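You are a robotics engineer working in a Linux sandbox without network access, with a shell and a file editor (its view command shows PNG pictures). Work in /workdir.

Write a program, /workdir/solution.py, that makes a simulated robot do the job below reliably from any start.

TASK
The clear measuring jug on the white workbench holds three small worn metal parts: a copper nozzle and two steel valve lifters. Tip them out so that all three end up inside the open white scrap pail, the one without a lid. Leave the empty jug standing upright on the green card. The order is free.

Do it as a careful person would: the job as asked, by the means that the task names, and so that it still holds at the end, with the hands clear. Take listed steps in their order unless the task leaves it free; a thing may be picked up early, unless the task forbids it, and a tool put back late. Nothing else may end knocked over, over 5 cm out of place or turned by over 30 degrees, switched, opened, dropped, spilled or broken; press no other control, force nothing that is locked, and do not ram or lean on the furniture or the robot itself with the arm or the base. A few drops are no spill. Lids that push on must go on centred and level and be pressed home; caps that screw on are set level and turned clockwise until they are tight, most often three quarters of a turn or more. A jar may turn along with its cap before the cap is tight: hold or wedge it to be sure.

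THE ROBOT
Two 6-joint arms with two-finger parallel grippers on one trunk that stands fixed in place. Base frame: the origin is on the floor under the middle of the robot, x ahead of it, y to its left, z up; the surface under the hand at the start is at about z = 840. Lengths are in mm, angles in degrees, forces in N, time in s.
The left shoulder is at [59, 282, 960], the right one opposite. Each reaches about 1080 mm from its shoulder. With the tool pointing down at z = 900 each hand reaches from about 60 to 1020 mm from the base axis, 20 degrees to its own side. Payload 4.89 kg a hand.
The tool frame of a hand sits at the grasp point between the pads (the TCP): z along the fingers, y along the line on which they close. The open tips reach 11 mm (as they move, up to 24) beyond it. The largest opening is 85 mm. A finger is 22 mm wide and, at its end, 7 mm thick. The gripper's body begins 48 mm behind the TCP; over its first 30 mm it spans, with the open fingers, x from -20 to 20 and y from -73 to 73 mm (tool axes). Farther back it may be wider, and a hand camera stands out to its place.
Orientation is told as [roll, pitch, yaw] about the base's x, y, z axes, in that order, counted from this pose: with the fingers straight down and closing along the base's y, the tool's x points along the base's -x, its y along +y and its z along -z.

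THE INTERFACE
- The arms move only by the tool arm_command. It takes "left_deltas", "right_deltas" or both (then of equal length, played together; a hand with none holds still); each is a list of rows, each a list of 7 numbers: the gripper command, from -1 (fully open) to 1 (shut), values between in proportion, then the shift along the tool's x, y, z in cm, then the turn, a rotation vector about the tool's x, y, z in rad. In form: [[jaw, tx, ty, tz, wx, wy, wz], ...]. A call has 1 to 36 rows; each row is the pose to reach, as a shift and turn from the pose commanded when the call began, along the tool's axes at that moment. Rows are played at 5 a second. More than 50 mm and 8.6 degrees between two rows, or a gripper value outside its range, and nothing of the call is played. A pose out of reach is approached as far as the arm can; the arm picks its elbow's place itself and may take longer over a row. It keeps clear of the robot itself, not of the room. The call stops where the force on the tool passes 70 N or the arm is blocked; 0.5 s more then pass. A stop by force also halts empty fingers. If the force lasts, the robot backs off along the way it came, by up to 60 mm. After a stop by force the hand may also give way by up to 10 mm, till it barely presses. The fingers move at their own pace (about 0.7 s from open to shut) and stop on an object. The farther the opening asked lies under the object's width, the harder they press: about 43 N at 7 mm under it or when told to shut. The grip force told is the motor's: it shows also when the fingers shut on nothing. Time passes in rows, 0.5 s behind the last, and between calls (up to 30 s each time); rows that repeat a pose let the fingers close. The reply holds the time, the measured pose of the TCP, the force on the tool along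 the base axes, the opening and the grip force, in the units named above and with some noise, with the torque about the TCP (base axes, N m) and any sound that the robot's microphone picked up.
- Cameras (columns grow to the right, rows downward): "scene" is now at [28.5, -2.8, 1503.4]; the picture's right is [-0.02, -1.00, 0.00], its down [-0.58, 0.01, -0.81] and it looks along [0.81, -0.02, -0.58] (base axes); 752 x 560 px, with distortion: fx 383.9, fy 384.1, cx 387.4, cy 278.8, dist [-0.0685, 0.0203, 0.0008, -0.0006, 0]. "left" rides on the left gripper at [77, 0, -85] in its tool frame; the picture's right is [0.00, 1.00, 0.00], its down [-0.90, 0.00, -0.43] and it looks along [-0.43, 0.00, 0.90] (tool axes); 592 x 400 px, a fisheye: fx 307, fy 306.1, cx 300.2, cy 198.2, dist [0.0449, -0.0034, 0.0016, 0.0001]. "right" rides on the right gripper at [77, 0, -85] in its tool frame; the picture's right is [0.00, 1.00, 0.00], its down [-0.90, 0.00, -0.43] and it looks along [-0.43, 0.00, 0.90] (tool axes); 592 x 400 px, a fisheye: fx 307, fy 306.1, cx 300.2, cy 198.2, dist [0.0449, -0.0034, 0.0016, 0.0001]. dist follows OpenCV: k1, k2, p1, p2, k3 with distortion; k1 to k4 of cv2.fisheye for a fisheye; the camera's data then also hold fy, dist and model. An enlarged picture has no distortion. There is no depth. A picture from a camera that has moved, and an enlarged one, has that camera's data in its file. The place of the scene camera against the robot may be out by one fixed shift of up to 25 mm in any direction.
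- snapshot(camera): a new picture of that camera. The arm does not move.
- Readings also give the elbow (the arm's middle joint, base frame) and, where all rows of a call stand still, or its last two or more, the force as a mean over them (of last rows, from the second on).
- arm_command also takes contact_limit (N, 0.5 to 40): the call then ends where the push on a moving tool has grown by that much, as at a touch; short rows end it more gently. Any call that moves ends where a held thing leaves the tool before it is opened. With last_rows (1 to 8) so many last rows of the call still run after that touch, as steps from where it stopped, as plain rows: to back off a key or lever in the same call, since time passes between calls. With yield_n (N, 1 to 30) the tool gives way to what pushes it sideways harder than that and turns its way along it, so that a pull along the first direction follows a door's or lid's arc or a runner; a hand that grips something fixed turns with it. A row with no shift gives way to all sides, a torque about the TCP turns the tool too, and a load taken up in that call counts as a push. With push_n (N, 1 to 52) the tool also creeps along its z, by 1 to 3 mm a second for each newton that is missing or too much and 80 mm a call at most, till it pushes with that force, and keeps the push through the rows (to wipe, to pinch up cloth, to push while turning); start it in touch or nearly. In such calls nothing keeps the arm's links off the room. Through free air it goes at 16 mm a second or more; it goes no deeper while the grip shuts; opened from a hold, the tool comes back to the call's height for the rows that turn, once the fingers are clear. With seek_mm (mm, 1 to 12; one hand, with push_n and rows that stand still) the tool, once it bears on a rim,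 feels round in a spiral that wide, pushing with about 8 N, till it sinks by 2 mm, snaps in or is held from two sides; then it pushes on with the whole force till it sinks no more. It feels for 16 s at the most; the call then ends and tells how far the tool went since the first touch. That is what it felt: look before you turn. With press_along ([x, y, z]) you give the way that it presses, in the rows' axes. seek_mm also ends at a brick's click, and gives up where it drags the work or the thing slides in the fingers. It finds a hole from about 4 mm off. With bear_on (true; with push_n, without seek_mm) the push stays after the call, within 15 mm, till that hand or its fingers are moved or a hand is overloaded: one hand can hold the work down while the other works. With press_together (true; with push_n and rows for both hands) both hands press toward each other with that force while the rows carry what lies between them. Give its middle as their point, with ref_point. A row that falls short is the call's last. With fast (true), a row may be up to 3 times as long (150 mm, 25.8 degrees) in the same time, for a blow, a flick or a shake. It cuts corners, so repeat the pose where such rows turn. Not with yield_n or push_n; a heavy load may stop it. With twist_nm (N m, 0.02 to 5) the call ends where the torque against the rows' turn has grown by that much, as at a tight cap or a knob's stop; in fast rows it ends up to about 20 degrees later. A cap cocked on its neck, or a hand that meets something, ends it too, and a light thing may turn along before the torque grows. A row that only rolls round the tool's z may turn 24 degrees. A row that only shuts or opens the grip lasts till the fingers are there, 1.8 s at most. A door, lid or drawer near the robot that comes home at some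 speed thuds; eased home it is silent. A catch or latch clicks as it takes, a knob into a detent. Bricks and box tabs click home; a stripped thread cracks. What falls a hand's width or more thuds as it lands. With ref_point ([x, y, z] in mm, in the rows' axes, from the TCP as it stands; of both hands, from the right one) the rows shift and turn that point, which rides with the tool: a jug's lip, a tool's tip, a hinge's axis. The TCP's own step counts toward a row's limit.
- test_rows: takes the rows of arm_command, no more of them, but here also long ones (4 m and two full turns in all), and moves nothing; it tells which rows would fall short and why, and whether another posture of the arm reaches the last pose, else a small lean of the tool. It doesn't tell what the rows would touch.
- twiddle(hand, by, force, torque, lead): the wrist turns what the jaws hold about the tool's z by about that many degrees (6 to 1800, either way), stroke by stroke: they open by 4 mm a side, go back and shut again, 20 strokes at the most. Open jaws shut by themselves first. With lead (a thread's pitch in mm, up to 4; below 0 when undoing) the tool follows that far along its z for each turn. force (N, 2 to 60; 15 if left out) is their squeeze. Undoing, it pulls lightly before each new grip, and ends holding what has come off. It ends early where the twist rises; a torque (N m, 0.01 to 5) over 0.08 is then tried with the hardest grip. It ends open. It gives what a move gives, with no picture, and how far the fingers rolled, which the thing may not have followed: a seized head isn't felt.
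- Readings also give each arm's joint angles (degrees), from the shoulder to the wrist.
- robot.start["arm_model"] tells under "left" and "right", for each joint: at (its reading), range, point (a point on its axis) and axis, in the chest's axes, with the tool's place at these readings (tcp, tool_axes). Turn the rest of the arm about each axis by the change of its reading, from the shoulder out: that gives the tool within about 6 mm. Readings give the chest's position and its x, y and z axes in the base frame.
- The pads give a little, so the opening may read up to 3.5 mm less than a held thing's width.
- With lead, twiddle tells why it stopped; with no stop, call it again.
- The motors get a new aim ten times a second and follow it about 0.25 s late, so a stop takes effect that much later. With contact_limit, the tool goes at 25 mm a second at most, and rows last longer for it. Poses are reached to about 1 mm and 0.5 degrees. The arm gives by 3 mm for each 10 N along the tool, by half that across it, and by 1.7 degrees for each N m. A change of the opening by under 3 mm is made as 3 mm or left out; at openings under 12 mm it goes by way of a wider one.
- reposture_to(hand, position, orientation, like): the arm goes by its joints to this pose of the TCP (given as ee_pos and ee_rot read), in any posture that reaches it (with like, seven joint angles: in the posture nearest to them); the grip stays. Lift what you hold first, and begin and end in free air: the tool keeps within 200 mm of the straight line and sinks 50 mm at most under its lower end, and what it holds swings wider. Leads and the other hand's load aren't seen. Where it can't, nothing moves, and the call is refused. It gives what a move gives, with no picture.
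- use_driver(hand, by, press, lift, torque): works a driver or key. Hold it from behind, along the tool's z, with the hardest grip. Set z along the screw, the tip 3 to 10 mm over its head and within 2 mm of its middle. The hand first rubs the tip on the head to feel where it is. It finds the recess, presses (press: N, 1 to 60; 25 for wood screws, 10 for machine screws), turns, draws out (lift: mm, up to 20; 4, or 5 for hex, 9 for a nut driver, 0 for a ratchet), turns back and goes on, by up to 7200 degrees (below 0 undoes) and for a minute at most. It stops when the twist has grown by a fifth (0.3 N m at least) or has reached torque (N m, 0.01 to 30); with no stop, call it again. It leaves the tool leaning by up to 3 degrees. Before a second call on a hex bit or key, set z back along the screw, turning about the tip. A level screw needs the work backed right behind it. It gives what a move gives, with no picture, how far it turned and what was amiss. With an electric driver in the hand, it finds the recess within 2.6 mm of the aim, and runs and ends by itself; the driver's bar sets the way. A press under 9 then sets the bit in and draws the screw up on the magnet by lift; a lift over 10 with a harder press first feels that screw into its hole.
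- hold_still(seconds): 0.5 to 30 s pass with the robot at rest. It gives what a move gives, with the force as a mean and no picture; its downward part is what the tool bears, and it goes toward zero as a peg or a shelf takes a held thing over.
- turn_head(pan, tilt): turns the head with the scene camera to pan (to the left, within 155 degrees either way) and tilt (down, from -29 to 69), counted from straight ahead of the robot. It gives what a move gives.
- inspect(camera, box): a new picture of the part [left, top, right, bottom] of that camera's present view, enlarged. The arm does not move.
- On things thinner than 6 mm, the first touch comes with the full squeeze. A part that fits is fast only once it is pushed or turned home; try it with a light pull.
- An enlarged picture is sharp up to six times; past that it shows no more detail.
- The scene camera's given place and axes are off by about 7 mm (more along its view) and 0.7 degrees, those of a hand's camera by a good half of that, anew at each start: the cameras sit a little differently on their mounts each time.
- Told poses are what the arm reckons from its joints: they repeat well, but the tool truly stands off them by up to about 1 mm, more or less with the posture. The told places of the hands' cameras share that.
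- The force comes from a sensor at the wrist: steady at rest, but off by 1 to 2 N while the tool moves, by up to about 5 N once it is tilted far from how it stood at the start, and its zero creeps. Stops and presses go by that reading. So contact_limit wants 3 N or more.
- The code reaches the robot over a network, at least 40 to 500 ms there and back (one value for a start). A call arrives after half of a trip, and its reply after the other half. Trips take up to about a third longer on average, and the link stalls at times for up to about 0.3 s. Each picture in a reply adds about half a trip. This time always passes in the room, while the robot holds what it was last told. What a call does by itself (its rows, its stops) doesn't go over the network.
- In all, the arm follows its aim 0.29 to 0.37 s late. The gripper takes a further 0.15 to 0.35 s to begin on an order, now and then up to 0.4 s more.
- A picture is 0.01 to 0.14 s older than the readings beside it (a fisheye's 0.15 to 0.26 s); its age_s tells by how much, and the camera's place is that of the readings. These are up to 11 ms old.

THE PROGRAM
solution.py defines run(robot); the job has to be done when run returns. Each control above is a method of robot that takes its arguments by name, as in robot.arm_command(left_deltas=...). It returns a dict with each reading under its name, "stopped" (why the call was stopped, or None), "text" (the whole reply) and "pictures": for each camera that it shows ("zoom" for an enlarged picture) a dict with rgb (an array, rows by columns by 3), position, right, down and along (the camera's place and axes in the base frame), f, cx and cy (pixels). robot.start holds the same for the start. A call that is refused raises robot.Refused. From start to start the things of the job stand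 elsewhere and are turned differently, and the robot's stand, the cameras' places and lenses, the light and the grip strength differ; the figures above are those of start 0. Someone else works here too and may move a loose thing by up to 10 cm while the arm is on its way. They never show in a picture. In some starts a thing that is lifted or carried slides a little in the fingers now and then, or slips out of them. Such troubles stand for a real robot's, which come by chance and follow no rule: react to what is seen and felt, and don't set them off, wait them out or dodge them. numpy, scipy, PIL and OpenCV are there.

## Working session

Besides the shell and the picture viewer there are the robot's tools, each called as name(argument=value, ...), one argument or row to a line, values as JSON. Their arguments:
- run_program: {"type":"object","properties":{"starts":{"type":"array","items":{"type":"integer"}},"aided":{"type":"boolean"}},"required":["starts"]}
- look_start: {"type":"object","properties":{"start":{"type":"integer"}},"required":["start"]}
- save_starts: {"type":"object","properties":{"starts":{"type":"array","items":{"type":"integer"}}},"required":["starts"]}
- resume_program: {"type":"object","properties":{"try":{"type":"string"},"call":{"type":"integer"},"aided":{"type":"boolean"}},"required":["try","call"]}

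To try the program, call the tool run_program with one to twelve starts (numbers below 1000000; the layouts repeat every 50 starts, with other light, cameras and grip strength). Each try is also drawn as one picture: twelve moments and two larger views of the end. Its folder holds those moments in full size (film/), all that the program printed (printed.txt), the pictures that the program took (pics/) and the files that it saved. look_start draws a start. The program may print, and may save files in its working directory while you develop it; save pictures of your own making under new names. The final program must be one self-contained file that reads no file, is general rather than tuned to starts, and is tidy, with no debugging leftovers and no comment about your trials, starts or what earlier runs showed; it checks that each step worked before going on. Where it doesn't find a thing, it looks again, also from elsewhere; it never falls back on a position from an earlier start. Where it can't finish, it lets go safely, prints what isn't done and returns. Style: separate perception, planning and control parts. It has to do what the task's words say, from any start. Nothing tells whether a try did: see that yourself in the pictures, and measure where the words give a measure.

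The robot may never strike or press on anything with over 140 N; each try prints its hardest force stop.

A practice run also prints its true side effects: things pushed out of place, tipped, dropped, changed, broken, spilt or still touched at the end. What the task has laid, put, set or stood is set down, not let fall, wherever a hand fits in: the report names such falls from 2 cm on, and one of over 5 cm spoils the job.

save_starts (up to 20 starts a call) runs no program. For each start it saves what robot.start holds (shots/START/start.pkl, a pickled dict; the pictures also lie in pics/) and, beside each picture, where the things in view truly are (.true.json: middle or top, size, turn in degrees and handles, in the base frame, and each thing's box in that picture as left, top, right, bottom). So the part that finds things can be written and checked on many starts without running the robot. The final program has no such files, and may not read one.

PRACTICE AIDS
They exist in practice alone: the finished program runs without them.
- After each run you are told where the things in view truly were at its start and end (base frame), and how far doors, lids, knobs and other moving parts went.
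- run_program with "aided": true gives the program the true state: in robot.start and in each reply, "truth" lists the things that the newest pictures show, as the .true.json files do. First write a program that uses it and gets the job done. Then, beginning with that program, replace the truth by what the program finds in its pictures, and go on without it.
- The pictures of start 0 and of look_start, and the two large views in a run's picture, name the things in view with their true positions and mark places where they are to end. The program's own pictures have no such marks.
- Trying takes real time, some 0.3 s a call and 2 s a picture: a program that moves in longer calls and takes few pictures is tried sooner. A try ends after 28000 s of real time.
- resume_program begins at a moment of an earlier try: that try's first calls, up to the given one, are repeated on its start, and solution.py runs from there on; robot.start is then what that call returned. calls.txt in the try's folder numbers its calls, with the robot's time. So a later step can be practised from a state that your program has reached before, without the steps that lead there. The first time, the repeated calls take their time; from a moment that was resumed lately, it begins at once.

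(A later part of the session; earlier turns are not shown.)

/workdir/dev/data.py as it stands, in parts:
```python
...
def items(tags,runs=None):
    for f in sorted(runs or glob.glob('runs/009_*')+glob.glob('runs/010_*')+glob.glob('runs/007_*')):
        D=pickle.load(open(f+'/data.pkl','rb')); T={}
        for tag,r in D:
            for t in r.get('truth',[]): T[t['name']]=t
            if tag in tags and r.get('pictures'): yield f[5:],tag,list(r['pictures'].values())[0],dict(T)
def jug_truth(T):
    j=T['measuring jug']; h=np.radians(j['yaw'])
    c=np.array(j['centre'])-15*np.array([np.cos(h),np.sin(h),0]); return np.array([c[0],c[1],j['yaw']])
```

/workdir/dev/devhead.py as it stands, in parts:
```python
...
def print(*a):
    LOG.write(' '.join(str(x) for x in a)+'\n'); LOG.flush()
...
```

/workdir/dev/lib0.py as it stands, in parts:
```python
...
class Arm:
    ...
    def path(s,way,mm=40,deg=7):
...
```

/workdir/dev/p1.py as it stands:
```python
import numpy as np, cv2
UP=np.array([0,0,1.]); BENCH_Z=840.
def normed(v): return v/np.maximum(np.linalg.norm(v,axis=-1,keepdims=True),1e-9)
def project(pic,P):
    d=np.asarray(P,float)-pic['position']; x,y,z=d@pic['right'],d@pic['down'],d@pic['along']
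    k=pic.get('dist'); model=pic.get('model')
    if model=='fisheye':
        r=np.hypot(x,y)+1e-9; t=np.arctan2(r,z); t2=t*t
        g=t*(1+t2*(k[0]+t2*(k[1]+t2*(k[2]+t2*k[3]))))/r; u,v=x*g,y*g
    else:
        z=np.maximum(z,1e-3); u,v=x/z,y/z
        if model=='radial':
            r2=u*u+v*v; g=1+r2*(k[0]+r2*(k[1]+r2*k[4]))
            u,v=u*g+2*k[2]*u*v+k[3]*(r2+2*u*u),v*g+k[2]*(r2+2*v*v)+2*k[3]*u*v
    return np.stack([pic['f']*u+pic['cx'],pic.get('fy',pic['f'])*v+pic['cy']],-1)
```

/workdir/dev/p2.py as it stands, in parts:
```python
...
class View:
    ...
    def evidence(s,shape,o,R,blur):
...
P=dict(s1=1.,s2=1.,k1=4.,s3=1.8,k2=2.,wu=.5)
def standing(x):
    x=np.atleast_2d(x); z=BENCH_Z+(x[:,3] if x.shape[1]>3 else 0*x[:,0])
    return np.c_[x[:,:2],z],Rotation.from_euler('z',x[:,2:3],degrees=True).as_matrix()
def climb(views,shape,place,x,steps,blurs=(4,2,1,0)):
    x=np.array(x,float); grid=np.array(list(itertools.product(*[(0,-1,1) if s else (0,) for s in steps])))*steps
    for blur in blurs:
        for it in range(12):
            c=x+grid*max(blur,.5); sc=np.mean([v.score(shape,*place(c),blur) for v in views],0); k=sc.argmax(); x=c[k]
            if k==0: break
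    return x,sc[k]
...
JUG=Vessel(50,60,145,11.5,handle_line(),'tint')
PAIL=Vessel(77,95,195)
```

View /workdir/v/m1.png

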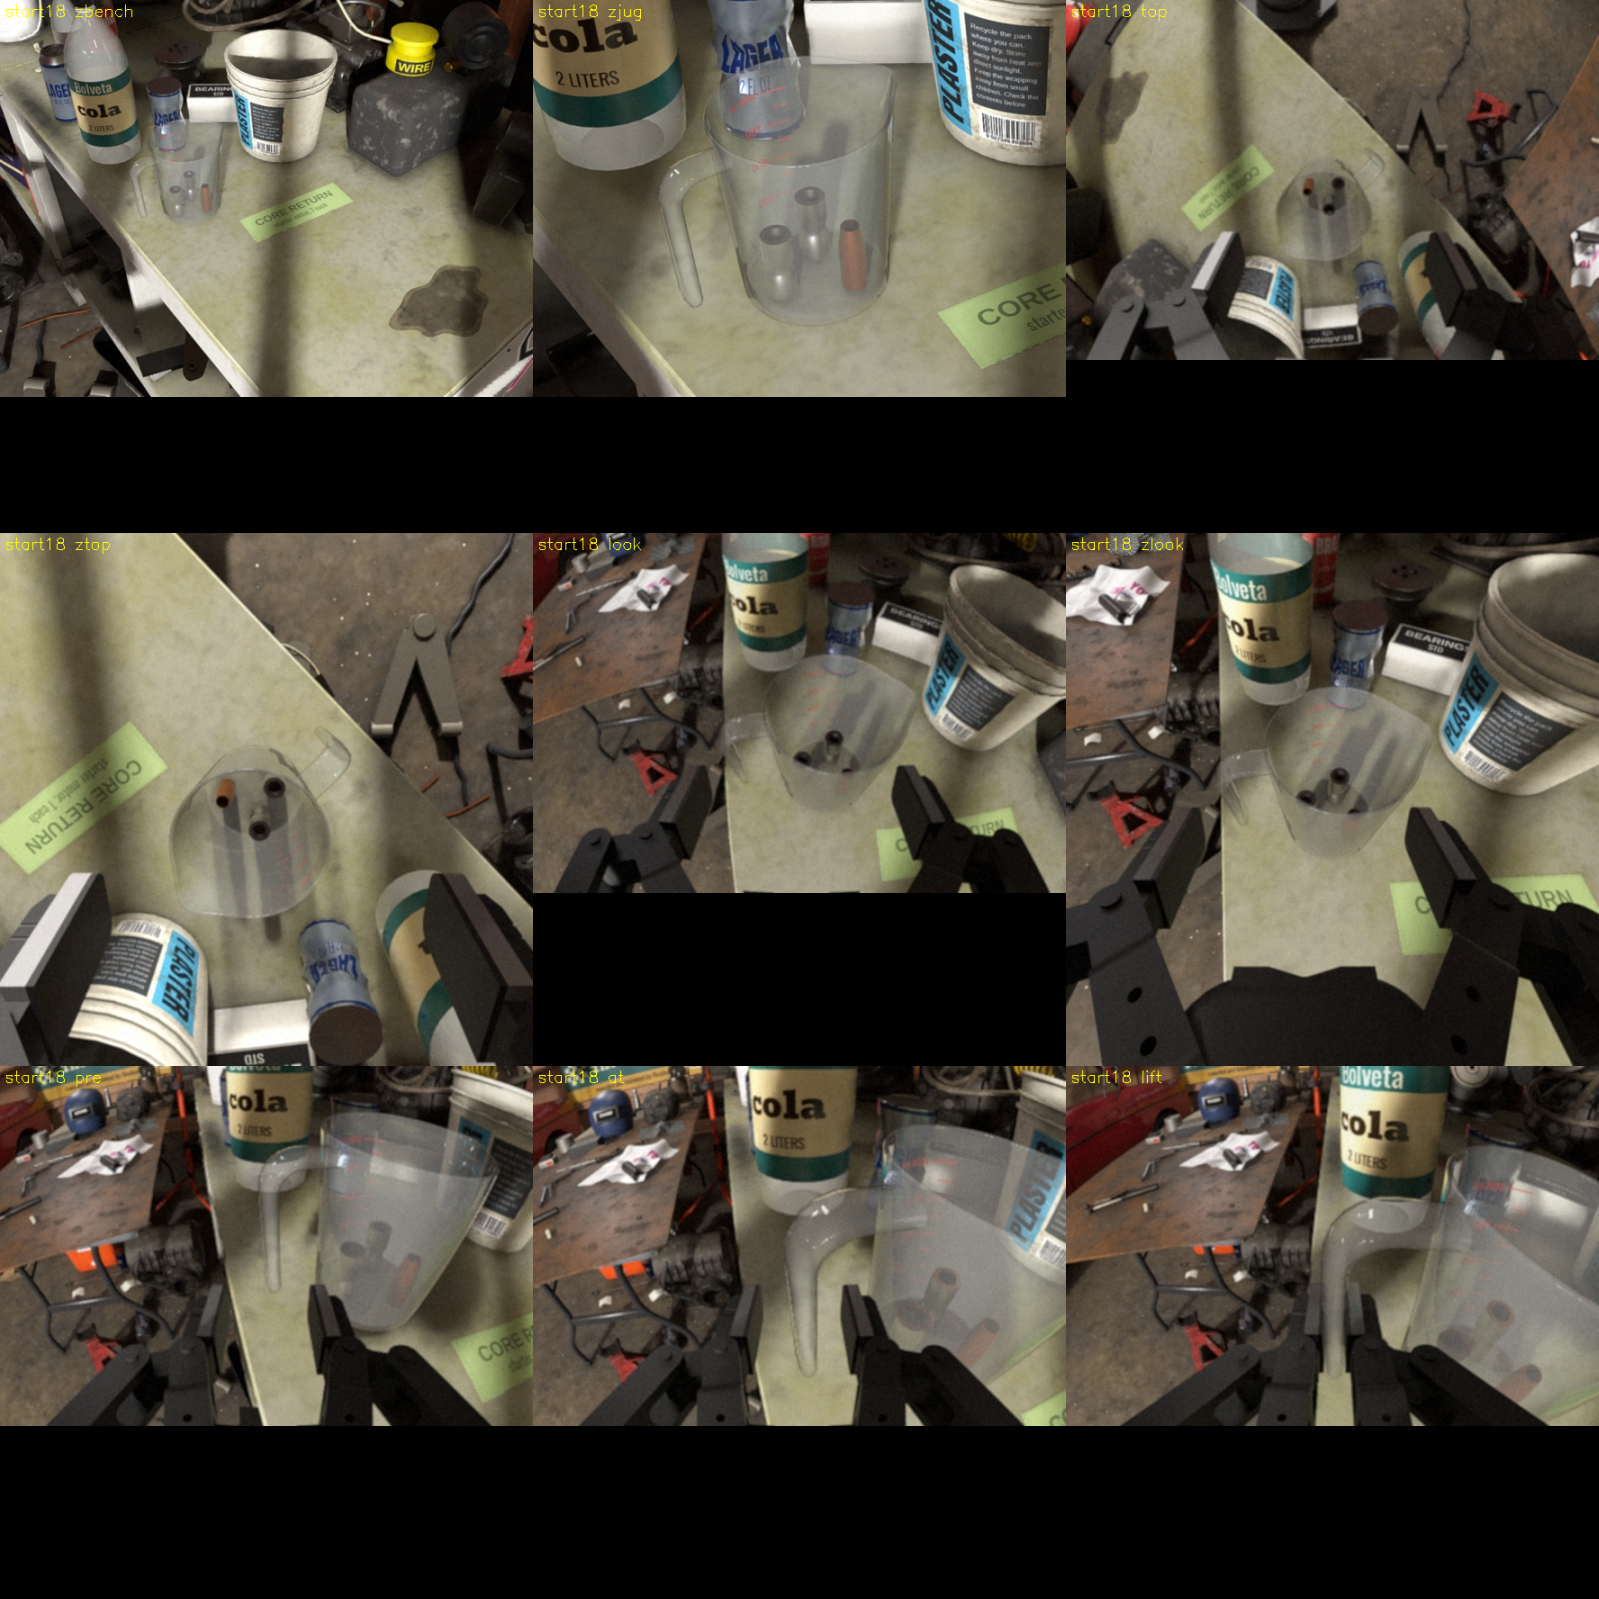

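View /workdir/v/m2.png

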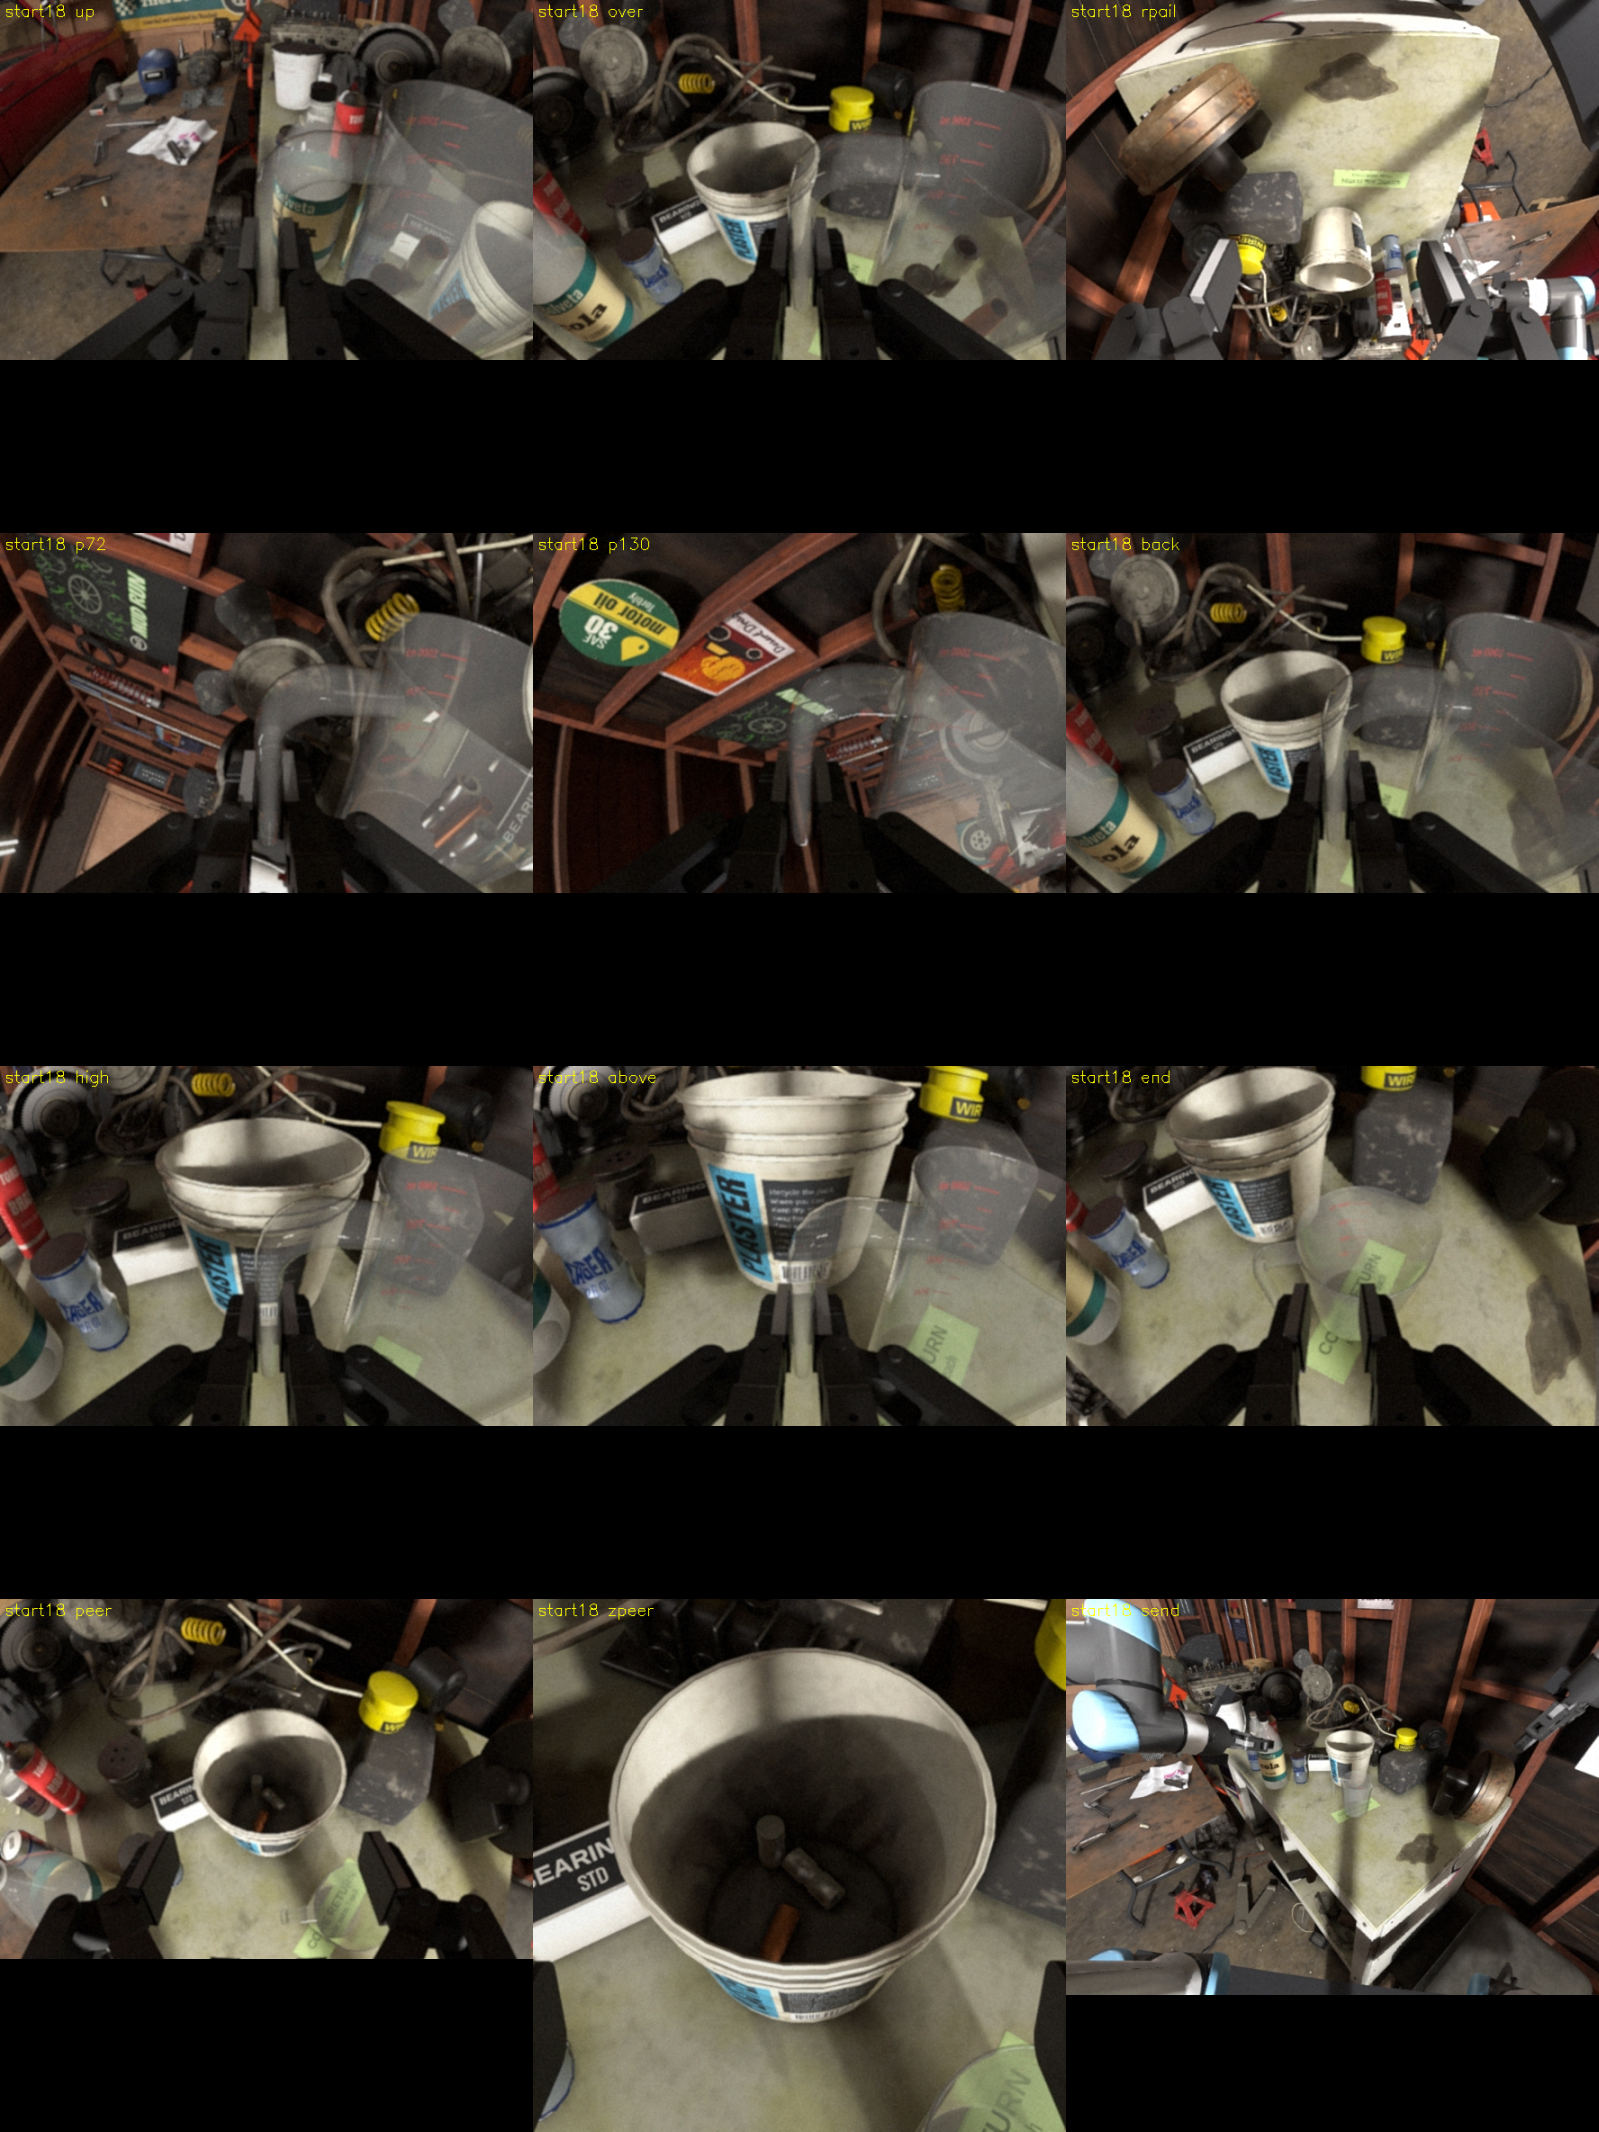

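```bash
cd /workdir && cat > dev/o3.py <<'E'
import sys; sys.path[:0]=['dev','.']
from p2 import *; from data import *; from mont import mont
import p2, collections
np.set_printoptions(precision=2,suppress=True,linewidth=200)
p2.P['wu']=1.
A=collections.defaultdict(list)
for run,tag,pic,T in items(['pre','ztop','zjug','zlook','over','peer','at','rpail','zbench']):
    for sh,cue,x in ([(JUG,'tint',jug_truth(T))] if tag not in('over','peer','rpail','zbench') else [(PAIL,'light',np.r_[T['white scrap pail']['centre'][:2],0])]):
        v=View(pic,cue); y,sc=climb([v],sh,standing,np.r_[x,0],[1,1,0,1],(3,2,1,0) if tag[:2] not in('zj','zb') else (8,5,3,2,1,0))
        ev=v.evidence(sh,*standing(y),0)
        A[tag].append(np.r_[y[:2]-x[:2],y[3],sc,[e[0].mean() for e in ev],[e[1].mean() for e in ev]])
for t,a in A.items():
    a=np.array(a); n=(a.shape[1]-4)//2
    print(t,len(a),'err',np.median(a[:,:3],0),a[:,:3].std(0),'sc',a[:,3].mean().round(2),a[:,3].min().round(2),'\n   uns',a[:,4:4+n].mean(0),'\n   sgn',a[:,4+n:].mean(0))
E
time python3 dev/o3.py
```

```text
zbench 19 err [-11.5   2.5   0. ] [ 9.82 10.18  5.61] sc 0.77 0.63 
   uns [0.67 0.82 0.83 0.83 0.79] 
   sgn [ 0.58 -0.83  0.57 -0.79 -0.1 ]
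zjug 19 err [ 13.   7. -15.] [10.3   9.87  7.5 ] sc 0.65 0.52 
   uns [0.57 0.7  0.51 0.79 0.7  0.62 0.75] 
   sgn [ 0.27 -0.17  0.58 -0.33 -0.51 -0.36 -0.66]
ztop 19 err [ 0.   0.5 -5.5] [3.55 3.69 5.78] sc 0.68 0.62 
   uns [0.72 0.7  0.56 0.85 0.84 0.53 0.6 ] 
   sgn [ 0.72  0.69  0.34 -0.64 -0.39 -0.08 -0.62]
zlook 19 err [ 2.5  1.5 -2. ] [4.66 2.31 5.  ] sc 0.57 0.41 
   uns [0.63 0.69 0.44 0.62 0.76 0.36 0.5 ] 
   sgn [ 0.49  0.39  0.41 -0.3  -0.12 -0.3  -0.27]
pre 19 err [ 3.   1.5 -1. ] [4.36 2.69 3.72] sc 0.56 0.38 
   uns [0.63 0.45 0.51 0.86 0.47 0.37 0.62] 
   sgn [ 0.19 -0.04  0.49 -0.48 -0.64 -0.33 -0.55]
at 19 err [ 3.   2.  -1.5] [5.17 2.22 4.18] sc 0.39 0.34 
   uns [0.44 0.36 0.08 0.11 0.43 0.67 0.56] 
   sgn [ 0.19 -0.08  0.13 -0.21  0.02 -0.2  -0.5 ]
over 19 err [-9.  3.  6.] [8.52 4.97 5.88] sc 0.59 0.11 
   uns [0.79 0.63 0.26 0.57 0.54] 
   sgn [ 0.75 -0.57  0.27 -0.47 -0.48]
rpail 16 err [ 0.5  -0.5  -0.25] [6.09 8.81 5.66] sc 0.73 0.67 
   uns [0.86 0.74 0.63 0.61 0.69] 
   sgn [ 0.62 -0.51  0.54 -0.66  0.28]
peer 16 err [-5.25  3.5  13.25] [3.56 4.23 4.56] sc 0.82 0.79 
   uns [0.91 0.92 0.8  0.62 0.71] 
   sgn [ 0.59 -0.94  0.66  0.02 -0.08]
real	0m11.157s
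user	0m10.956s
sys	0m0.368s
```

```bash
cd /workdir && cat > dev/o4.py <<'E'
import sys; sys.path[:0]=['dev','.']
from p2 import *; from data import *
import p2, collections, pickle
np.set_printoptions(precision=2,suppress=True,linewidth=200)
for run,tag,pic,T in items(['peer'],['runs/010_start18']):
    for k,t in T.items(): print(t)
    print({k:v for k,v in pic.items() if k!='rgb'})
for run,tag,pic,T in items(['zpeer','zbench','scene'],['runs/010_start18']):
    print(tag,pic['rgb'].shape,{k:v for k,v in pic.items() if k!='rgb'})
D=pickle.load(open('runs/010_start18/data.pkl','rb'))
print(D[5][1]['text'][:1500]); print(D[5][1].keys())
E
python3 dev/o4.py; cat runs/010_start18/log.txt | cut -c1-220
```

```text
{'name': 'torch nozzle', 'centre': [933.0, 85.0, 852.0], 'size': [18.0, 17.0, 52.0], 'yaw': -132.0, 'tilt': 90, 'foot_top_z': [840.0, 863.0]}
{'name': 'white scrap pail', 'centre': [944.0, 61.0, 937.0], 'size': [200.0, 190.0, 195.0], 'yaw': -115.0, 'tilt': 0, 'foot_top_z': [840.0, 1035.0]}
{'name': 'valve lifter', 'centre': [1005.0, 64.0, 868.0], 'size': [21.0, 20.0, 50.0], 'yaw': 48.0, 'tilt': 180, 'foot_top_z': [843.0, 893.0]}
{'name': 'measuring jug', 'centre': [737.0, 29.0, 913.0], 'size': [173.0, 120.0, 145.0], 'yaw': 75.0, 'tilt': 0, 'foot_top_z': [841.0, 986.0], 'handles': [[757.0, 107.0, 920.0]]}
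{'name': 'green parts card', 'centre': [731.0, 12.0, 840.0], 'size': [200.0, 60.0, 1.0], 'yaw': -53.0, 'tilt': 0, 'foot_top_z': [840.0, 841.0]}
{'name': 'brake drum hub', 'centre': [763.0, -406.0, 980.0], 'size': [282.0, 200.0, 282.0], 'yaw': -21.0, 'tilt': 11, 'foot_top_z': [812.0, 1149.0]}
{'name': 'black bottle cap', 'centre': [856.0, 382.0, 1152.0], 'size': [31.0, 31.0, 16.0], 'yaw': -82.0, 'tilt': 0, 'foot_top_z': [1144.0, 1160.0]}
{'name': 'cola bottle', 'centre': [856.0, 382.0, 992.0], 'size': [108.0, 108.0, 304.0], 'yaw': -82.0, 'tilt': 0, 'foot_top_z': [840.0, 1144.0]}
{'name': 'dented drink can', 'centre': [903.0, 280.0, 907.0], 'size': [70.0, 67.0, 133.0], 'yaw': -82.0, 'tilt': 0, 'foot_top_z': [840.0, 973.0]}
{'name': 'white bearing box', 'centre': [1016.0, 199.0, 870.0], 'size': [130.0, 60.0, 60.0], 'yaw': -82.0, 'tilt': 0, 'foot_top_z': [840.0, 900.0]}
{'name': 'tall drink can', 'centre': [972.0, 518.0, 918.0], 'size': [66.0, 66.0, 157.0], 'yaw': -82.0, 'tilt': 0, 'foot_top_z': [840.0, 997.0]}
{'name': 'water pump', 'centre': [1141.0, 310.0, 885.0], 'size': [173.0, 129.0, 90.0], 'yaw': 25.0, 'tilt': 0, 'foot_top_z': [840.0, 930.0]}
{'name': 'white bottle cap', 'centre': [1122.0, 554.0, 1062.0], 'size': [31.0, 31.0, 16.0], 'yaw': -82.0, 'tilt': 0, 'foot_top_z': [1054.0, 1070.0]}
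{'name': 'brake cleaner can', 'centre': [1120.0, 476.0, 957.0], 'size': [67.0, 67.0, 235.0], 'yaw': -12.0, 'tilt': 0, 'foot_top_z': [840.0, 1075.0]}
{'name': 'engine fan', 'centre': [1375.0, 271.0, 1150.0], 'moves': 'turns', 'axis': [0.96, -0.29, 0.0], 'pivot': [1398.0, 264.0, 1150.0], 'now': -0.0, 'shut_open': [0.0, 360.0]}
{'name': 'yellow wire reel', 'centre': [1002.0, -179.0, 1026.0], 'size': [88.0, 88.0, 72.0], 'yaw': -82.0, 'tilt': 0, 'foot_top_z': [990.0, 1062.0]}
{'name': 'small fuel tank', 'centre': [987.0, -243.0, 975.0], 'size': [340.0, 157.0, 270.0], 'yaw': -45.0, 'tilt': 0, 'foot_top_z': [840.0, 1110.0]}
{'name': 'intake manifold', 'centre': [1174.0, 41.0, 1015.0], 'size': [463.0, 357.0, 350.0], 'yaw': 45.0, 'tilt': 0, 'foot_top_z': [840.0, 1190.0]}
{'position': array([ 757.3,  130.4, 1341.3]), 'right': array([-0.34, -0.94,  0.  ]), 'down': array([-0.82,  0.3 , -0.49]), 'along': array([ 0.46, -0.17, -0.87]), 'f': 307.0, 'cx': 300.2, 'cy': 198.2, 'fy': 306.1, 'dist': array([ 0.04, -0.  ,  0.  ,  0.  ]), 'model': 'fisheye', 'age_s': 0.171}
scene (560, 752, 3) {'position': array([  23.7,   11.7, 1494.8]), 'right': array([ 0.11, -0.99,  0.  ]), 'down': array([-0.64, -0.07, -0.77]), 'along': array([ 0.76,  0.08, -0.64]), 'f': 341.0, 'cx': 387.4, 'cy': 278.8, 'fy': 341.1, 'dist': array([-0.07,  0.02,  0.  , -0.  ,  0.  ]), 'model': 'radial', 'age_s': 0.039}
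zbench (561, 752, 3) {'position': array([  23.7,   11.7, 1494.8]), 'right': array([ 0.11, -0.99,  0.  ]), 'down': array([-0.64, -0.07, -0.77]), 'along': array([ 0.76,  0.08, -0.64]), 'f': 778.5, 'cx': 369.2, 'cy': 254.1, 'age_s': 0.02}
zpeer (592, 592, 3) {'position': array([ 757.5,  130.7, 1341. ]), 'right': array([-0.34, -0.94,  0.  ]), 'down': array([-0.82,  0.3 , -0.49]), 'along': array([ 0.46, -0.17, -0.87]), 'f': 761.1, 'cx': 300.7, 'cy': 245.7, 'age_s': 0.185}
taken
dict_keys(['stopped', 'text', 'taken', 'truth', 'pictures'])
    scene [('white scr', [940.0, 64.0, 937.0], -117.0, 0), ('measuring', [711.0, 209.0, 912.0], 135.0, 0), ('green par', [731.0, 12.0, 840.0], -53.0, 0)]
    top [('white scr', [940.0, 64.0, 937.0], -117.0, 0), ('measuring', [711.0, 209.0, 912.0], 135.0, 0), ('green par', [731.0, 12.0, 840.0], -53.0, 0)]
look t 15.5 [625.3, 166.1, 1050.0] F [-0.9, -0.2, -1.1] T [0.08, -0.09, -0.03] gap 85.2 0.0  
    look [('white scr', [940.0, 64.0, 937.0], -117.0, 0), ('measuring', [711.0, 209.0, 912.0], 135.0, 0), ('green par', [731.0, 12.0, 840.0], -53.0, 0), ('white bea', [1016.0, 199.0, 870.0], -82.0, 0)]
    pre [('white scr', [940.0, 64.0, 937.0], -117.0, 0), ('measuring', [711.0, 209.0, 912.0], 135.0, 0), ('green par', [731.0, 12.0, 840.0], -53.0, 0), ('white bea', [1016.0, 199.0, 870.0], -82.0, 0)]
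at t 19.2 [645.9, 261.4, 923.4] F [-2.1, 0.7, -1.5] T [0.04, -0.16, -0.19] gap 38.5 0.1  
    at [('white scr', [940.0, 64.0, 937.0], -117.0, 0), ('measuring', [711.0, 209.0, 912.0], 135.0, 0), ('green par', [731.0, 12.0, 840.0], -53.0, 0), ('white bea', [1016.0, 199.0, 870.0], -82.0, 0)]
shut t 22.5 [648.6, 259.5, 923.3] F [-2.0, 0.4, 1.5] T [-0.36, -0.35, -0.21] gap 10.0 34.4  
lift t 23.8 [648.5, 259.6, 942.5] F [-1.7, 0.5, -4.4] T [0.21, 0.23, -0.2] gap 9.5 35.5  
    lift [('white scr', [940.0, 64.0, 937.0], -117.0, 0), ('measuring', [711.0, 210.0, 927.0], 135.0, 4), ('green par', [731.0, 12.0, 840.0], -53.0, 0), ('white bea', [1016.0, 199.0, 870.0], -82.0, 0)]
up t 26.6 [646.9, 260.8, 1170.1] F [-2.0, 0.8, -5.0] T [0.26, 0.21, -0.26] gap 9.5 34.4  
    up [('white scr', [940.0, 64.0, 937.0], -117.0, 0), ('measuring', [710.0, 210.0, 1157.0], 135.0, 2), ('green par', [731.0, 12.0, 840.0], -53.0, 0)]
    scene2 [('white scr', [940.0, 64.0, 937.0], -117.0, 0), ('measuring', [710.0, 210.0, 1157.0], 135.0, 2), ('green par', [731.0, 12.0, 840.0], -53.0, 0)]
over t 30.0 [649.1, 140.9, 1170.3] F [3.2, 1.5, -6.1] T [0.08, -0.25, -0.35] gap 9.5 34.9  
    over [('white scr', [940.0, 64.0, 937.0], -117.0, 0), ('measuring', [617.0, 68.0, 1155.0], 60.0, 3), ('green par', [731.0, 12.0, 840.0], -53.0, 0)]
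    rpail [('white scr', [940.0, 64.0, 937.0], -117.0, 0), ('measuring', [617.0, 68.0, 1156.0], 60.0, 3), ('green par', [731.0, 12.0, 840.0], -53.0, 0)]
p65 t 34.1 [964.4, 233.6, 1217.4] F [2.0, 1.1, -5.9] T [0.02, -0.16, -0.15] gap 9.5 34.5  
w65 t 35.6 [964.7, 234.1, 1216.8] F [2.3, 0.9, -5.9] T [-0.02, -0.16, -0.1] gap 9.5 34.5  
    p72 [('white scr', [940.0, 64.0, 937.0], -117.0, 0), ('measuring', [973.0, 209.0, 1140.0], 84.0, 67), ('green par', [731.0, 12.0, 840.0], -53.0, 0), ('white bea', [1016.0, 199.0, 870.0], -82.0, 0), ('white bot', [112
    rpour [('white scr', [940.0, 64.0, 937.0], -117.0, 0), ('measuring', [973.0, 209.0, 1140.0], 84.0, 67), ('green par', [731.0, 12.0, 840.0], -53.0, 0), ('white bea', [1016.0, 199.0, 870.0], -82.0, 0), ('white bot', [1
    spour [('white scr', [940.0, 64.0, 937.0], -117.0, 0), ('measuring', [973.0, 209.0, 1140.0], 84.0, 67), ('green par', [731.0, 12.0, 840.0], -53.0, 0), ('white bea', [1016.0, 199.0, 870.0], -82.0, 0), ('white bot', [1
p108 t 43.6 [921.1, 123.6, 1221.1] F [2.6, 2.0, -3.1] T [-0.04, -0.15, -0.28] gap 9.5 35.1  ['heard: thud, thud']
p124 t 46.9 [905.8, 75.0, 1214.0] F [3.3, 2.3, -3.8] T [-0.08, -0.27, -0.34] gap 9.5 35.1  
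[] [16.7, 38.5, 0.0, 57.4, 20.0, -101.1, -124.6]
    p130 [('white scr', [944.0, 61.0, 937.0], -115.0, 0), ('measuring', [937.0, 124.0, 1156.0], -116.0, 126), ('green par', [731.0, 12.0, 840.0], -53.0, 0), ('white bea', [1016.0, 199.0, 870.0], -82.0, 0)]
[[933.0, 85.0, 852.0], [971.0, 41.0, 853.0], [1005.0, 64.0, 868.0]]
w65 t 51.3 [963.4, 233.7, 1222.5] F [1.8, 0.6, -3.3] T [0.01, -0.15, -0.07] gap 9.5 35.0  
back t 55.4 [649.4, 142.5, 1171.5] F [4.0, 1.0, -3.4] T [-0.06, -0.1, -0.37] gap 9.5 35.0  
    back [('white scr', [944.0, 61.0, 937.0], -115.0, 0), ('measuring', [617.0, 69.0, 1158.0], 60.0, 2), ('green par', [731.0, 12.0, 840.0], -53.0, 0)]
    scene3 [('white scr', [944.0, 61.0, 937.0], -115.0, 0), ('measuring', [617.0, 69.0, 1158.0], 60.0, 2), ('green par', [731.0, 12.0, 840.0], -53.0, 0)]
high t 57.9 [747.6, 106.3, 1022.8] F [2.6, 1.3, -2.8] T [0.03, -0.04, -0.24] gap 9.5 34.7  
    high [('white scr', [944.0, 61.0, 937.0], -115.0, 0), ('measuring', [736.0, 27.0, 1009.0], 75.0, 2), ('green par', [731.0, 12.0, 840.0], -53.0, 0), ('white bea', [1016.0, 199.0, 870.0], -82.0, 0)]
above t 59.3 [748.8, 106.1, 962.7] F [2.4, -0.1, -3.7] T [0.06, -0.17, -0.03] gap 9.5 34.5  
    above [('white scr', [944.0, 61.0, 937.0], -115.0, 0), ('measuring', [737.0, 27.0, 949.0], 75.0, 2), ('green par', [731.0, 12.0, 840.0], -53.0, 0), ('white bea', [1016.0, 199.0, 870.0], -82.0, 0)]
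STOPPED stopped in row 15 (left hand): the force on the tool changed by as much as was asked; the commanded pose now lies on the row's line, as far along as the tool got
down t 62.9 [748.7, 106.5, 927.3] F [2.6, 0.3, -3.1] T [-0.11, -0.16, -0.14] gap 9.5 34.7 stopped in row 15 (left hand): the force on the tool changed by as much as was asked; the commanded pose now lies on the row's lin
away t 66.1 [647.5, 81.9, 1057.1] F [2.0, 0.4, -3.1] T [-0.2, -0.19, -0.11] gap 23.5 0.0  
    end [('white scr', [944.0, 61.0, 937.0], -115.0, 0), ('measuring', [737.0, 29.0, 913.0], 75.0, 0), ('green par', [731.0, 12.0, 840.0], -53.0, 0), ('white bea', [1016.0, 199.0, 870.0], -82.0, 0)]
peer t 68.5 [780.4, 121.2, 1230.5] F [0.8, 0.4, -2.2] T [-0.12, -0.14, -0.03] gap 84.8 0.1  
    peer [('white scr', [944.0, 61.0, 937.0], -115.0, 0), ('measuring', [737.0, 29.0, 913.0], 75.0, 0), ('green par', [731.0, 12.0, 840.0], -53.0, 0), ('white bea', [1016.0, 199.0, 870.0], -82.0, 0)]
    send [('white scr', [944.0, 61.0, 937.0], -115.0, 0), ('measuring', [737.0, 29.0, 913.0], 75.0, 0), ('green par', [731.0, 12.0, 840.0], -53.0, 0)]
```

```bash
cd /workdir && cat > dev/p3.py <<'E'
from p1 import *
from scipy.spatial.transform import Rotation
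import itertools
P=dict(s1=1.,s2=1.,k1=4.,s3=1.8,k2=2.,wu=.5)
CUES=dict(tint=(-.5,-.5,1.),light=(1/3,1/3,1/3),green=(-1.,1.,0.))
class Vessel:
    def __init__(s,foot,rim,height,signs,cue,spout=0.,handle=None,spw=.42,spd=40,z0=0):
        s.__dict__.update(locals())
    def wall(s,angle,z):
        off=np.abs((angle%(2*np.pi))-np.pi)
        r=s.foot+(s.rim-s.foot)*z/s.height+s.spout*np.exp(-(off/s.spw)**2)*np.clip(1-(s.height-z)/s.spd,0,1)**2
        return np.stack(np.broadcast_arrays(r*np.cos(angle),r*np.sin(angle),z),-1)
    def outline(s,eye):
        az=np.arctan2(eye[:,1:2],eye[:,0:1]); rho=np.hypot(eye[:,0:1],eye[:,1:2])
        half=np.arccos(np.clip((s.foot+(s.rim-s.foot)*eye[:,2:3]/s.height)/rho,-.95,.95))
        t=lambda n: np.linspace(-1,1,n)
        top=np.full((1,1),s.height); z=(t(13)[None]*.47+.5)*s.height
        res=[s.wall(az+np.pi+t(29)*(np.pi-half),top),s.wall(az+t(19)*half,top),s.wall(az+t(17)*half,0*top+s.z0),s.wall(az+half,z),s.wall(az-half,z[:,::-1])]
        if s.handle is not None:
            H=s.handle; c=np.c_[H[:,0],0*H[:,0],H[:,1]]
            tan=normed(np.gradient(c,axis=0)); across=np.cross(tan,[0,1,0])
            n=normed(np.cross(tan,c-eye[:,None]))
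            a=(n*across).sum(-1)*H[:,3]/2; b=n[...,1]*H[:,2]/2
            ext=(a[...,None]*across*H[:,3:4]/2+b[...,None]*np.array([0,1,0])*H[:,2:3]/2)/np.hypot(a,b)[...,None]
            res+=[(c+ext)[:,::-1],c-ext]
        return list(zip(res,s.signs))
class Sheet:
    cue='green'
    def __init__(s,l=200,w=60):
        c=np.array([[l,w,0],[-l,w,0],[-l,-w,0],[l,-w,0],[l,w,0]])/2
        s.e=[np.linspace(a,b,n+2)[None,1:-1] for a,b,n in zip(c,c[1:],(15,7,15,7))]
    def outline(s,eye): return [(e,1.) for e in s.e]
def handle_line(top=129.5,out=95.,low=91.,end=25.,bend=14.,w0=24.,w1=15.,th=10.,th1=8.):
    a=np.radians([15,45,75])
    r=np.r_[np.linspace(64,out-bend-2,3),out-bend+bend*np.sin(a),np.linspace(out,low,11)]
    z=np.r_[[top]*3,top-bend+bend*np.cos(a),np.linspace(top-bend-3,end+3,11)]
    return np.c_[r,z,np.interp(z,[end,top],[w1,w0]),np.interp(z,[end,80],[th1,th])]
class View:
    def __init__(s,pic,cue):
        s.pic=dict(pic); L=np.log(pic['rgb'].astype('f4')+15)
        def grad(im,sig):
            im=cv2.GaussianBlur(im,(0,0),sig); return cv2.Sobel(im,-1,1,0),cv2.Sobel(im,-1,0,1)
        gx,gy=grad(L,P['s1'])
        xx,yy,xy=[cv2.GaussianBlur(a.sum(-1),(0,0),P['s2']) for a in (gx*gx,gy*gy,gx*gy)]
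        e=xx+yy; e=e+P['k1']*np.percentile(e,25)
        gx,gy=grad(L@np.float32(CUES[cue]),P['s3']); m=np.hypot(gx,gy); m=np.hypot(m,P['k2']*np.median(m))
        s.field=np.dstack([(xx-yy)/e,2*xy/e,gx/m,gy/m]); s.cache={}
    def blurred(s,px):
        px=round(px*2)/2
        if px not in s.cache: s.cache[px]=cv2.GaussianBlur(s.field,(0,0),px) if px>=.5 else s.field
        return s.cache[px]
    def evidence(s,shape,o,R,blur):
        pic=s.pic; eye=np.einsum('kji,kj->ki',R,pic['position']-o)
        field=s.blurred(blur*pic['f']/np.median(np.linalg.norm(eye,axis=1)))
        out=[]
        for c,sign in shape.outline(eye):
            uv=project(pic,o[:,None]+c@R.transpose(0,2,1))
            d=np.gradient(uv,axis=1); ln=np.linalg.norm(d,axis=-1)+1e-9; nx,ny=d[...,1]/ln,-d[...,0]/ln
            f=cv2.remap(field,uv.astype('f4'),None,cv2.INTER_LINEAR)
            out.append((f[...,0]*(nx*nx-ny*ny)+f[...,1]*2*nx*ny,(f[...,2]*nx+f[...,3]*ny),sign,uv))
        return out
    def score(s,shape,o,R,blur):
        return np.concatenate([P['wu']*u+(1-P['wu'])*g*v for (u,v,g,_) in s.evidence(shape,o,R,blur)],1).mean(1)
def standing(x):
    x=np.atleast_2d(x); z=BENCH_Z+(x[:,3] if x.shape[1]>3 else 0*x[:,0])
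    return np.c_[x[:,:2],z],Rotation.from_euler('z',x[:,2:3],degrees=True).as_matrix()
def climb(views,shape,place,x,steps,blurs=(4,2,1,0)):
    x=np.array(x,float); grid=np.array(list(itertools.product(*[(0,-1,1) if s else (0,) for s in steps])))*steps
    for blur in blurs:
        for it in range(12):
            c=x+grid*max(blur,.5); sc=np.mean([v.score(shape,*place(c),blur) for v in views],0); k=sc.argmax(); x=c[k]
            if k==0: break
    return x,sc[k]
def draw(view,shape,o,R,im=None,col=(0,255,0)):
    im=view.pic['rgb'][:,:,::-1].copy() if im is None else im
    for u,v,sg,uv in view.evidence(shape,o,R,0):
        for p in uv[0]:
            if np.abs(p).max()<5000: cv2.circle(im,tuple(np.round(p).astype(int)),1,col,-1)
    return im
JP=dict(foot=50,rim=60,height=145,spout=11.5,spw=.42,spd=40,z0=0); HP=dict(top=129.5,out=95.,low=91.,end=25.,bend=14.,w0=24.,w1=15.,th=10.,th1=8.)
PP=dict(foot=77,rim=95,height=195,z0=0)
def mkjug(): return Vessel(signs=[1,.2,1,1,1,1,1],cue='tint',handle=handle_line(**HP),**JP)
def mkpail(): return Vessel(signs=[1,-1,1,.5,.5],cue='light',**PP)
JUG=mkjug(); PAIL=mkpail(); CARD=Sheet()
E
cat > dev/o5.py <<'E'
import sys; sys.path[:0]=['dev','.']
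from p3 import *; from data import *
import p3, collections
from scipy.optimize import minimize
np.set_printoptions(precision=2,suppress=True,linewidth=200)
S=collections.defaultdict(list)
runs=sorted(glob.glob('runs/010_*'))+sorted(glob.glob('runs/009_*'))[:2]
for run,tag,pic,T in items(['pre','ztop','zlook','at','peer','zpeer','end','high','above'],runs):
    pail=np.r_[T['white scrap pail']['centre'][:2],0]; card=np.r_[T['green parts card']['centre'][:2],T['green parts card']['yaw']]
    if tag in('pre','ztop','zlook','at'): S[run].append(('jug',View(pic,'tint'),jug_truth(T),pic))
    if tag in('zpeer','above','end'): S[run].append(('pail',View(pic,'light'),pail,pic))
    if tag in('ztop',): S[run].append(('card',View(pic,'green'),card,pic))
def shapes(): return dict(jug=mkjug(),pail=mkpail(),card=CARD)
def setm(L,m):
    for k,v,x,pic in L:
        A=np.c_[pic['right'],pic['down'],pic['along']]; B=A@Rotation.from_rotvec(np.radians(m[3:])).as_matrix()
        v.pic.update(position=pic['position']+A@m[:3],right=B[:,0],down=B[:,1],along=B[:,2])
def tot(L,sh,blur,only=None): return sum(v.score(sh[k],*standing(x),blur)[0] for k,v,x,pic in L if only in(None,k))
M={r:np.zeros(6) for r in S}
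def fitm(blurs):
    sh=shapes()
    for r,L in S.items():
        m=M[r]
        for b in blurs:
            def f(m): setm(L,m); return -tot(L,sh,b)+.004*(m[:3]@m[:3]/9+m[3:]@m[3:]/.16)
            sc=np.r_[1,1,1,.2,.2,.2]*max(b,.7)
            m=minimize(f,m,method='Nelder-Mead',options=dict(initial_simplex=np.vstack([m,m+np.diag(sc)]),maxfev=90)).x
        M[r]=m; setm(L,m)
def fits():
    for D,only,keys in((JP,'jug',['foot','rim','height','spout','spw','spd','z0']),(HP,'jug',list(HP)),(PP,'pail',list(PP))):
        for k in keys:
            st={'spw':.04,'spd':8,'end':3,'bend':2,'w0':2,'w1':2}.get(k,.7); v0=D[k]; best=[]
            for d in(-2,-1,0,1,2):
                D[k]=v0+d*st; sh=shapes(); best.append(sum(tot(L,sh,.5,only) for L in S.values()))
            D[k]=round(v0+(int(np.argmax(best))-2)*st,2)
fitm([3,1.5,.7])
for it in range(3):
    fits(); fitm([1,.5]); print(JP,HP,PP); a=np.array(list(M.values())); print('mount mean',a.mean(0),'std',a.std(0),np.mean([tot(L,shapes(),0) for L in S.values()]),flush=True)
print(a)
for k in('jug','pail','card'):
    sh=shapes()[k]; e=[[[x[0].mean(),x[1].mean()] for x in v.evidence(sh,*standing(x),0)] for L in S.values() for kk,v,x,p in L if kk==k]; print(k,np.mean(e,0).T)
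E
time python3 dev/o5.py
```

```text
{'foot': 49.3, 'rim': 59.3, 'height': 144.3, 'spout': 10.1, 'spw': 0.34, 'spd': 56, 'z0': 1.4} {'top': 130.9, 'out': 95.7, 'low': 92.4, 'end': 31.0, 'bend': 16.0, 'w0': 22.0, 'w1': 19.0, 'th': 9.3, 'th1': 8.0} {'foot': 77.0, 'rim': 96.4, 'height': 194.3, 'z0': 1.4}
mount mean [1.23 0.38 0.55 0.16 0.04 0.12] std [2.36 1.78 4.34 0.27 0.29 0.32] 3.9035050857450813
{'foot': 49.3, 'rim': 59.3, 'height': 143.6, 'spout': 10.8, 'spw': 0.3, 'spd': 72, 'z0': 2.8} {'top': 132.3, 'out': 95.7, 'low': 93.8, 'end': 37.0, 'bend': 18.0, 'w0': 22.0, 'w1': 23.0, 'th': 9.3, 'th1': 7.3} {'foot': 77.0, 'rim': 97.8, 'height': 194.3, 'z0': 2.1}
mount mean [0.97 0.59 0.59 0.18 0.05 0.2 ] std [2.44 1.72 4.38 0.27 0.3  0.32] 4.054752610727481
{'foot': 49.3, 'rim': 59.3, 'height': 143.6, 'spout': 11.5, 'spw': 0.3, 'spd': 80, 'z0': 2.1} {'top': 132.3, 'out': 95.7, 'low': 93.8, 'end': 43.0, 'bend': 18.0, 'w0': 22.0, 'w1': 23.0, 'th': 9.3, 'th1': 6.6} {'foot': 77.0, 'rim': 97.8, 'height': 194.3, 'z0': 2.1}
mount mean [0.96 0.62 0.54 0.18 0.05 0.21] std [2.43 1.72 4.41 0.27 0.31 0.33] 4.059377522542533
[[ 3.47 -3.62  7.2   0.43  0.4   0.16]
 [ 2.27 -0.03  7.6   0.63  0.18  0.34]
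 [-4.71  1.04 -4.16  0.17  0.62  0.18]
 [-3.15  3.1   3.98  0.21  0.13  0.36]
 [ 0.21  0.73 -2.24  0.04 -0.23  0.2 ]
 [ 2.28  0.17  2.76 -0.13 -0.18  0.07]
 [ 1.26  1.65 -5.63  0.06  0.32  0.13]
 [ 0.77 -1.64 -0.26  0.78  0.19 -0.28]
 [ 1.63  1.17 -1.17 -0.12 -0.37  0.39]
 [ 1.17  1.2  -3.28  0.11  0.15  0.04]
 [ 2.55  1.21  5.06  0.03 -0.38  1.09]
 [ 3.82  2.4  -3.38  0.01 -0.22 -0.19]]
jug [[0.64 0.58 0.37 0.65 0.58 0.61 0.64]
 [0.36 0.16 0.36 0.36 0.35 0.52 0.62]]
pail [[ 0.47  0.57  0.83  0.77  0.76]
 [ 0.29 -0.44  0.77  0.59  0.32]]
card [[0.52 0.46 0.6  0.58]
 [0.63 0.56 0.71 0.68]]
real	0m58.305s
user	0m55.991s
sys	0m2.447s
```

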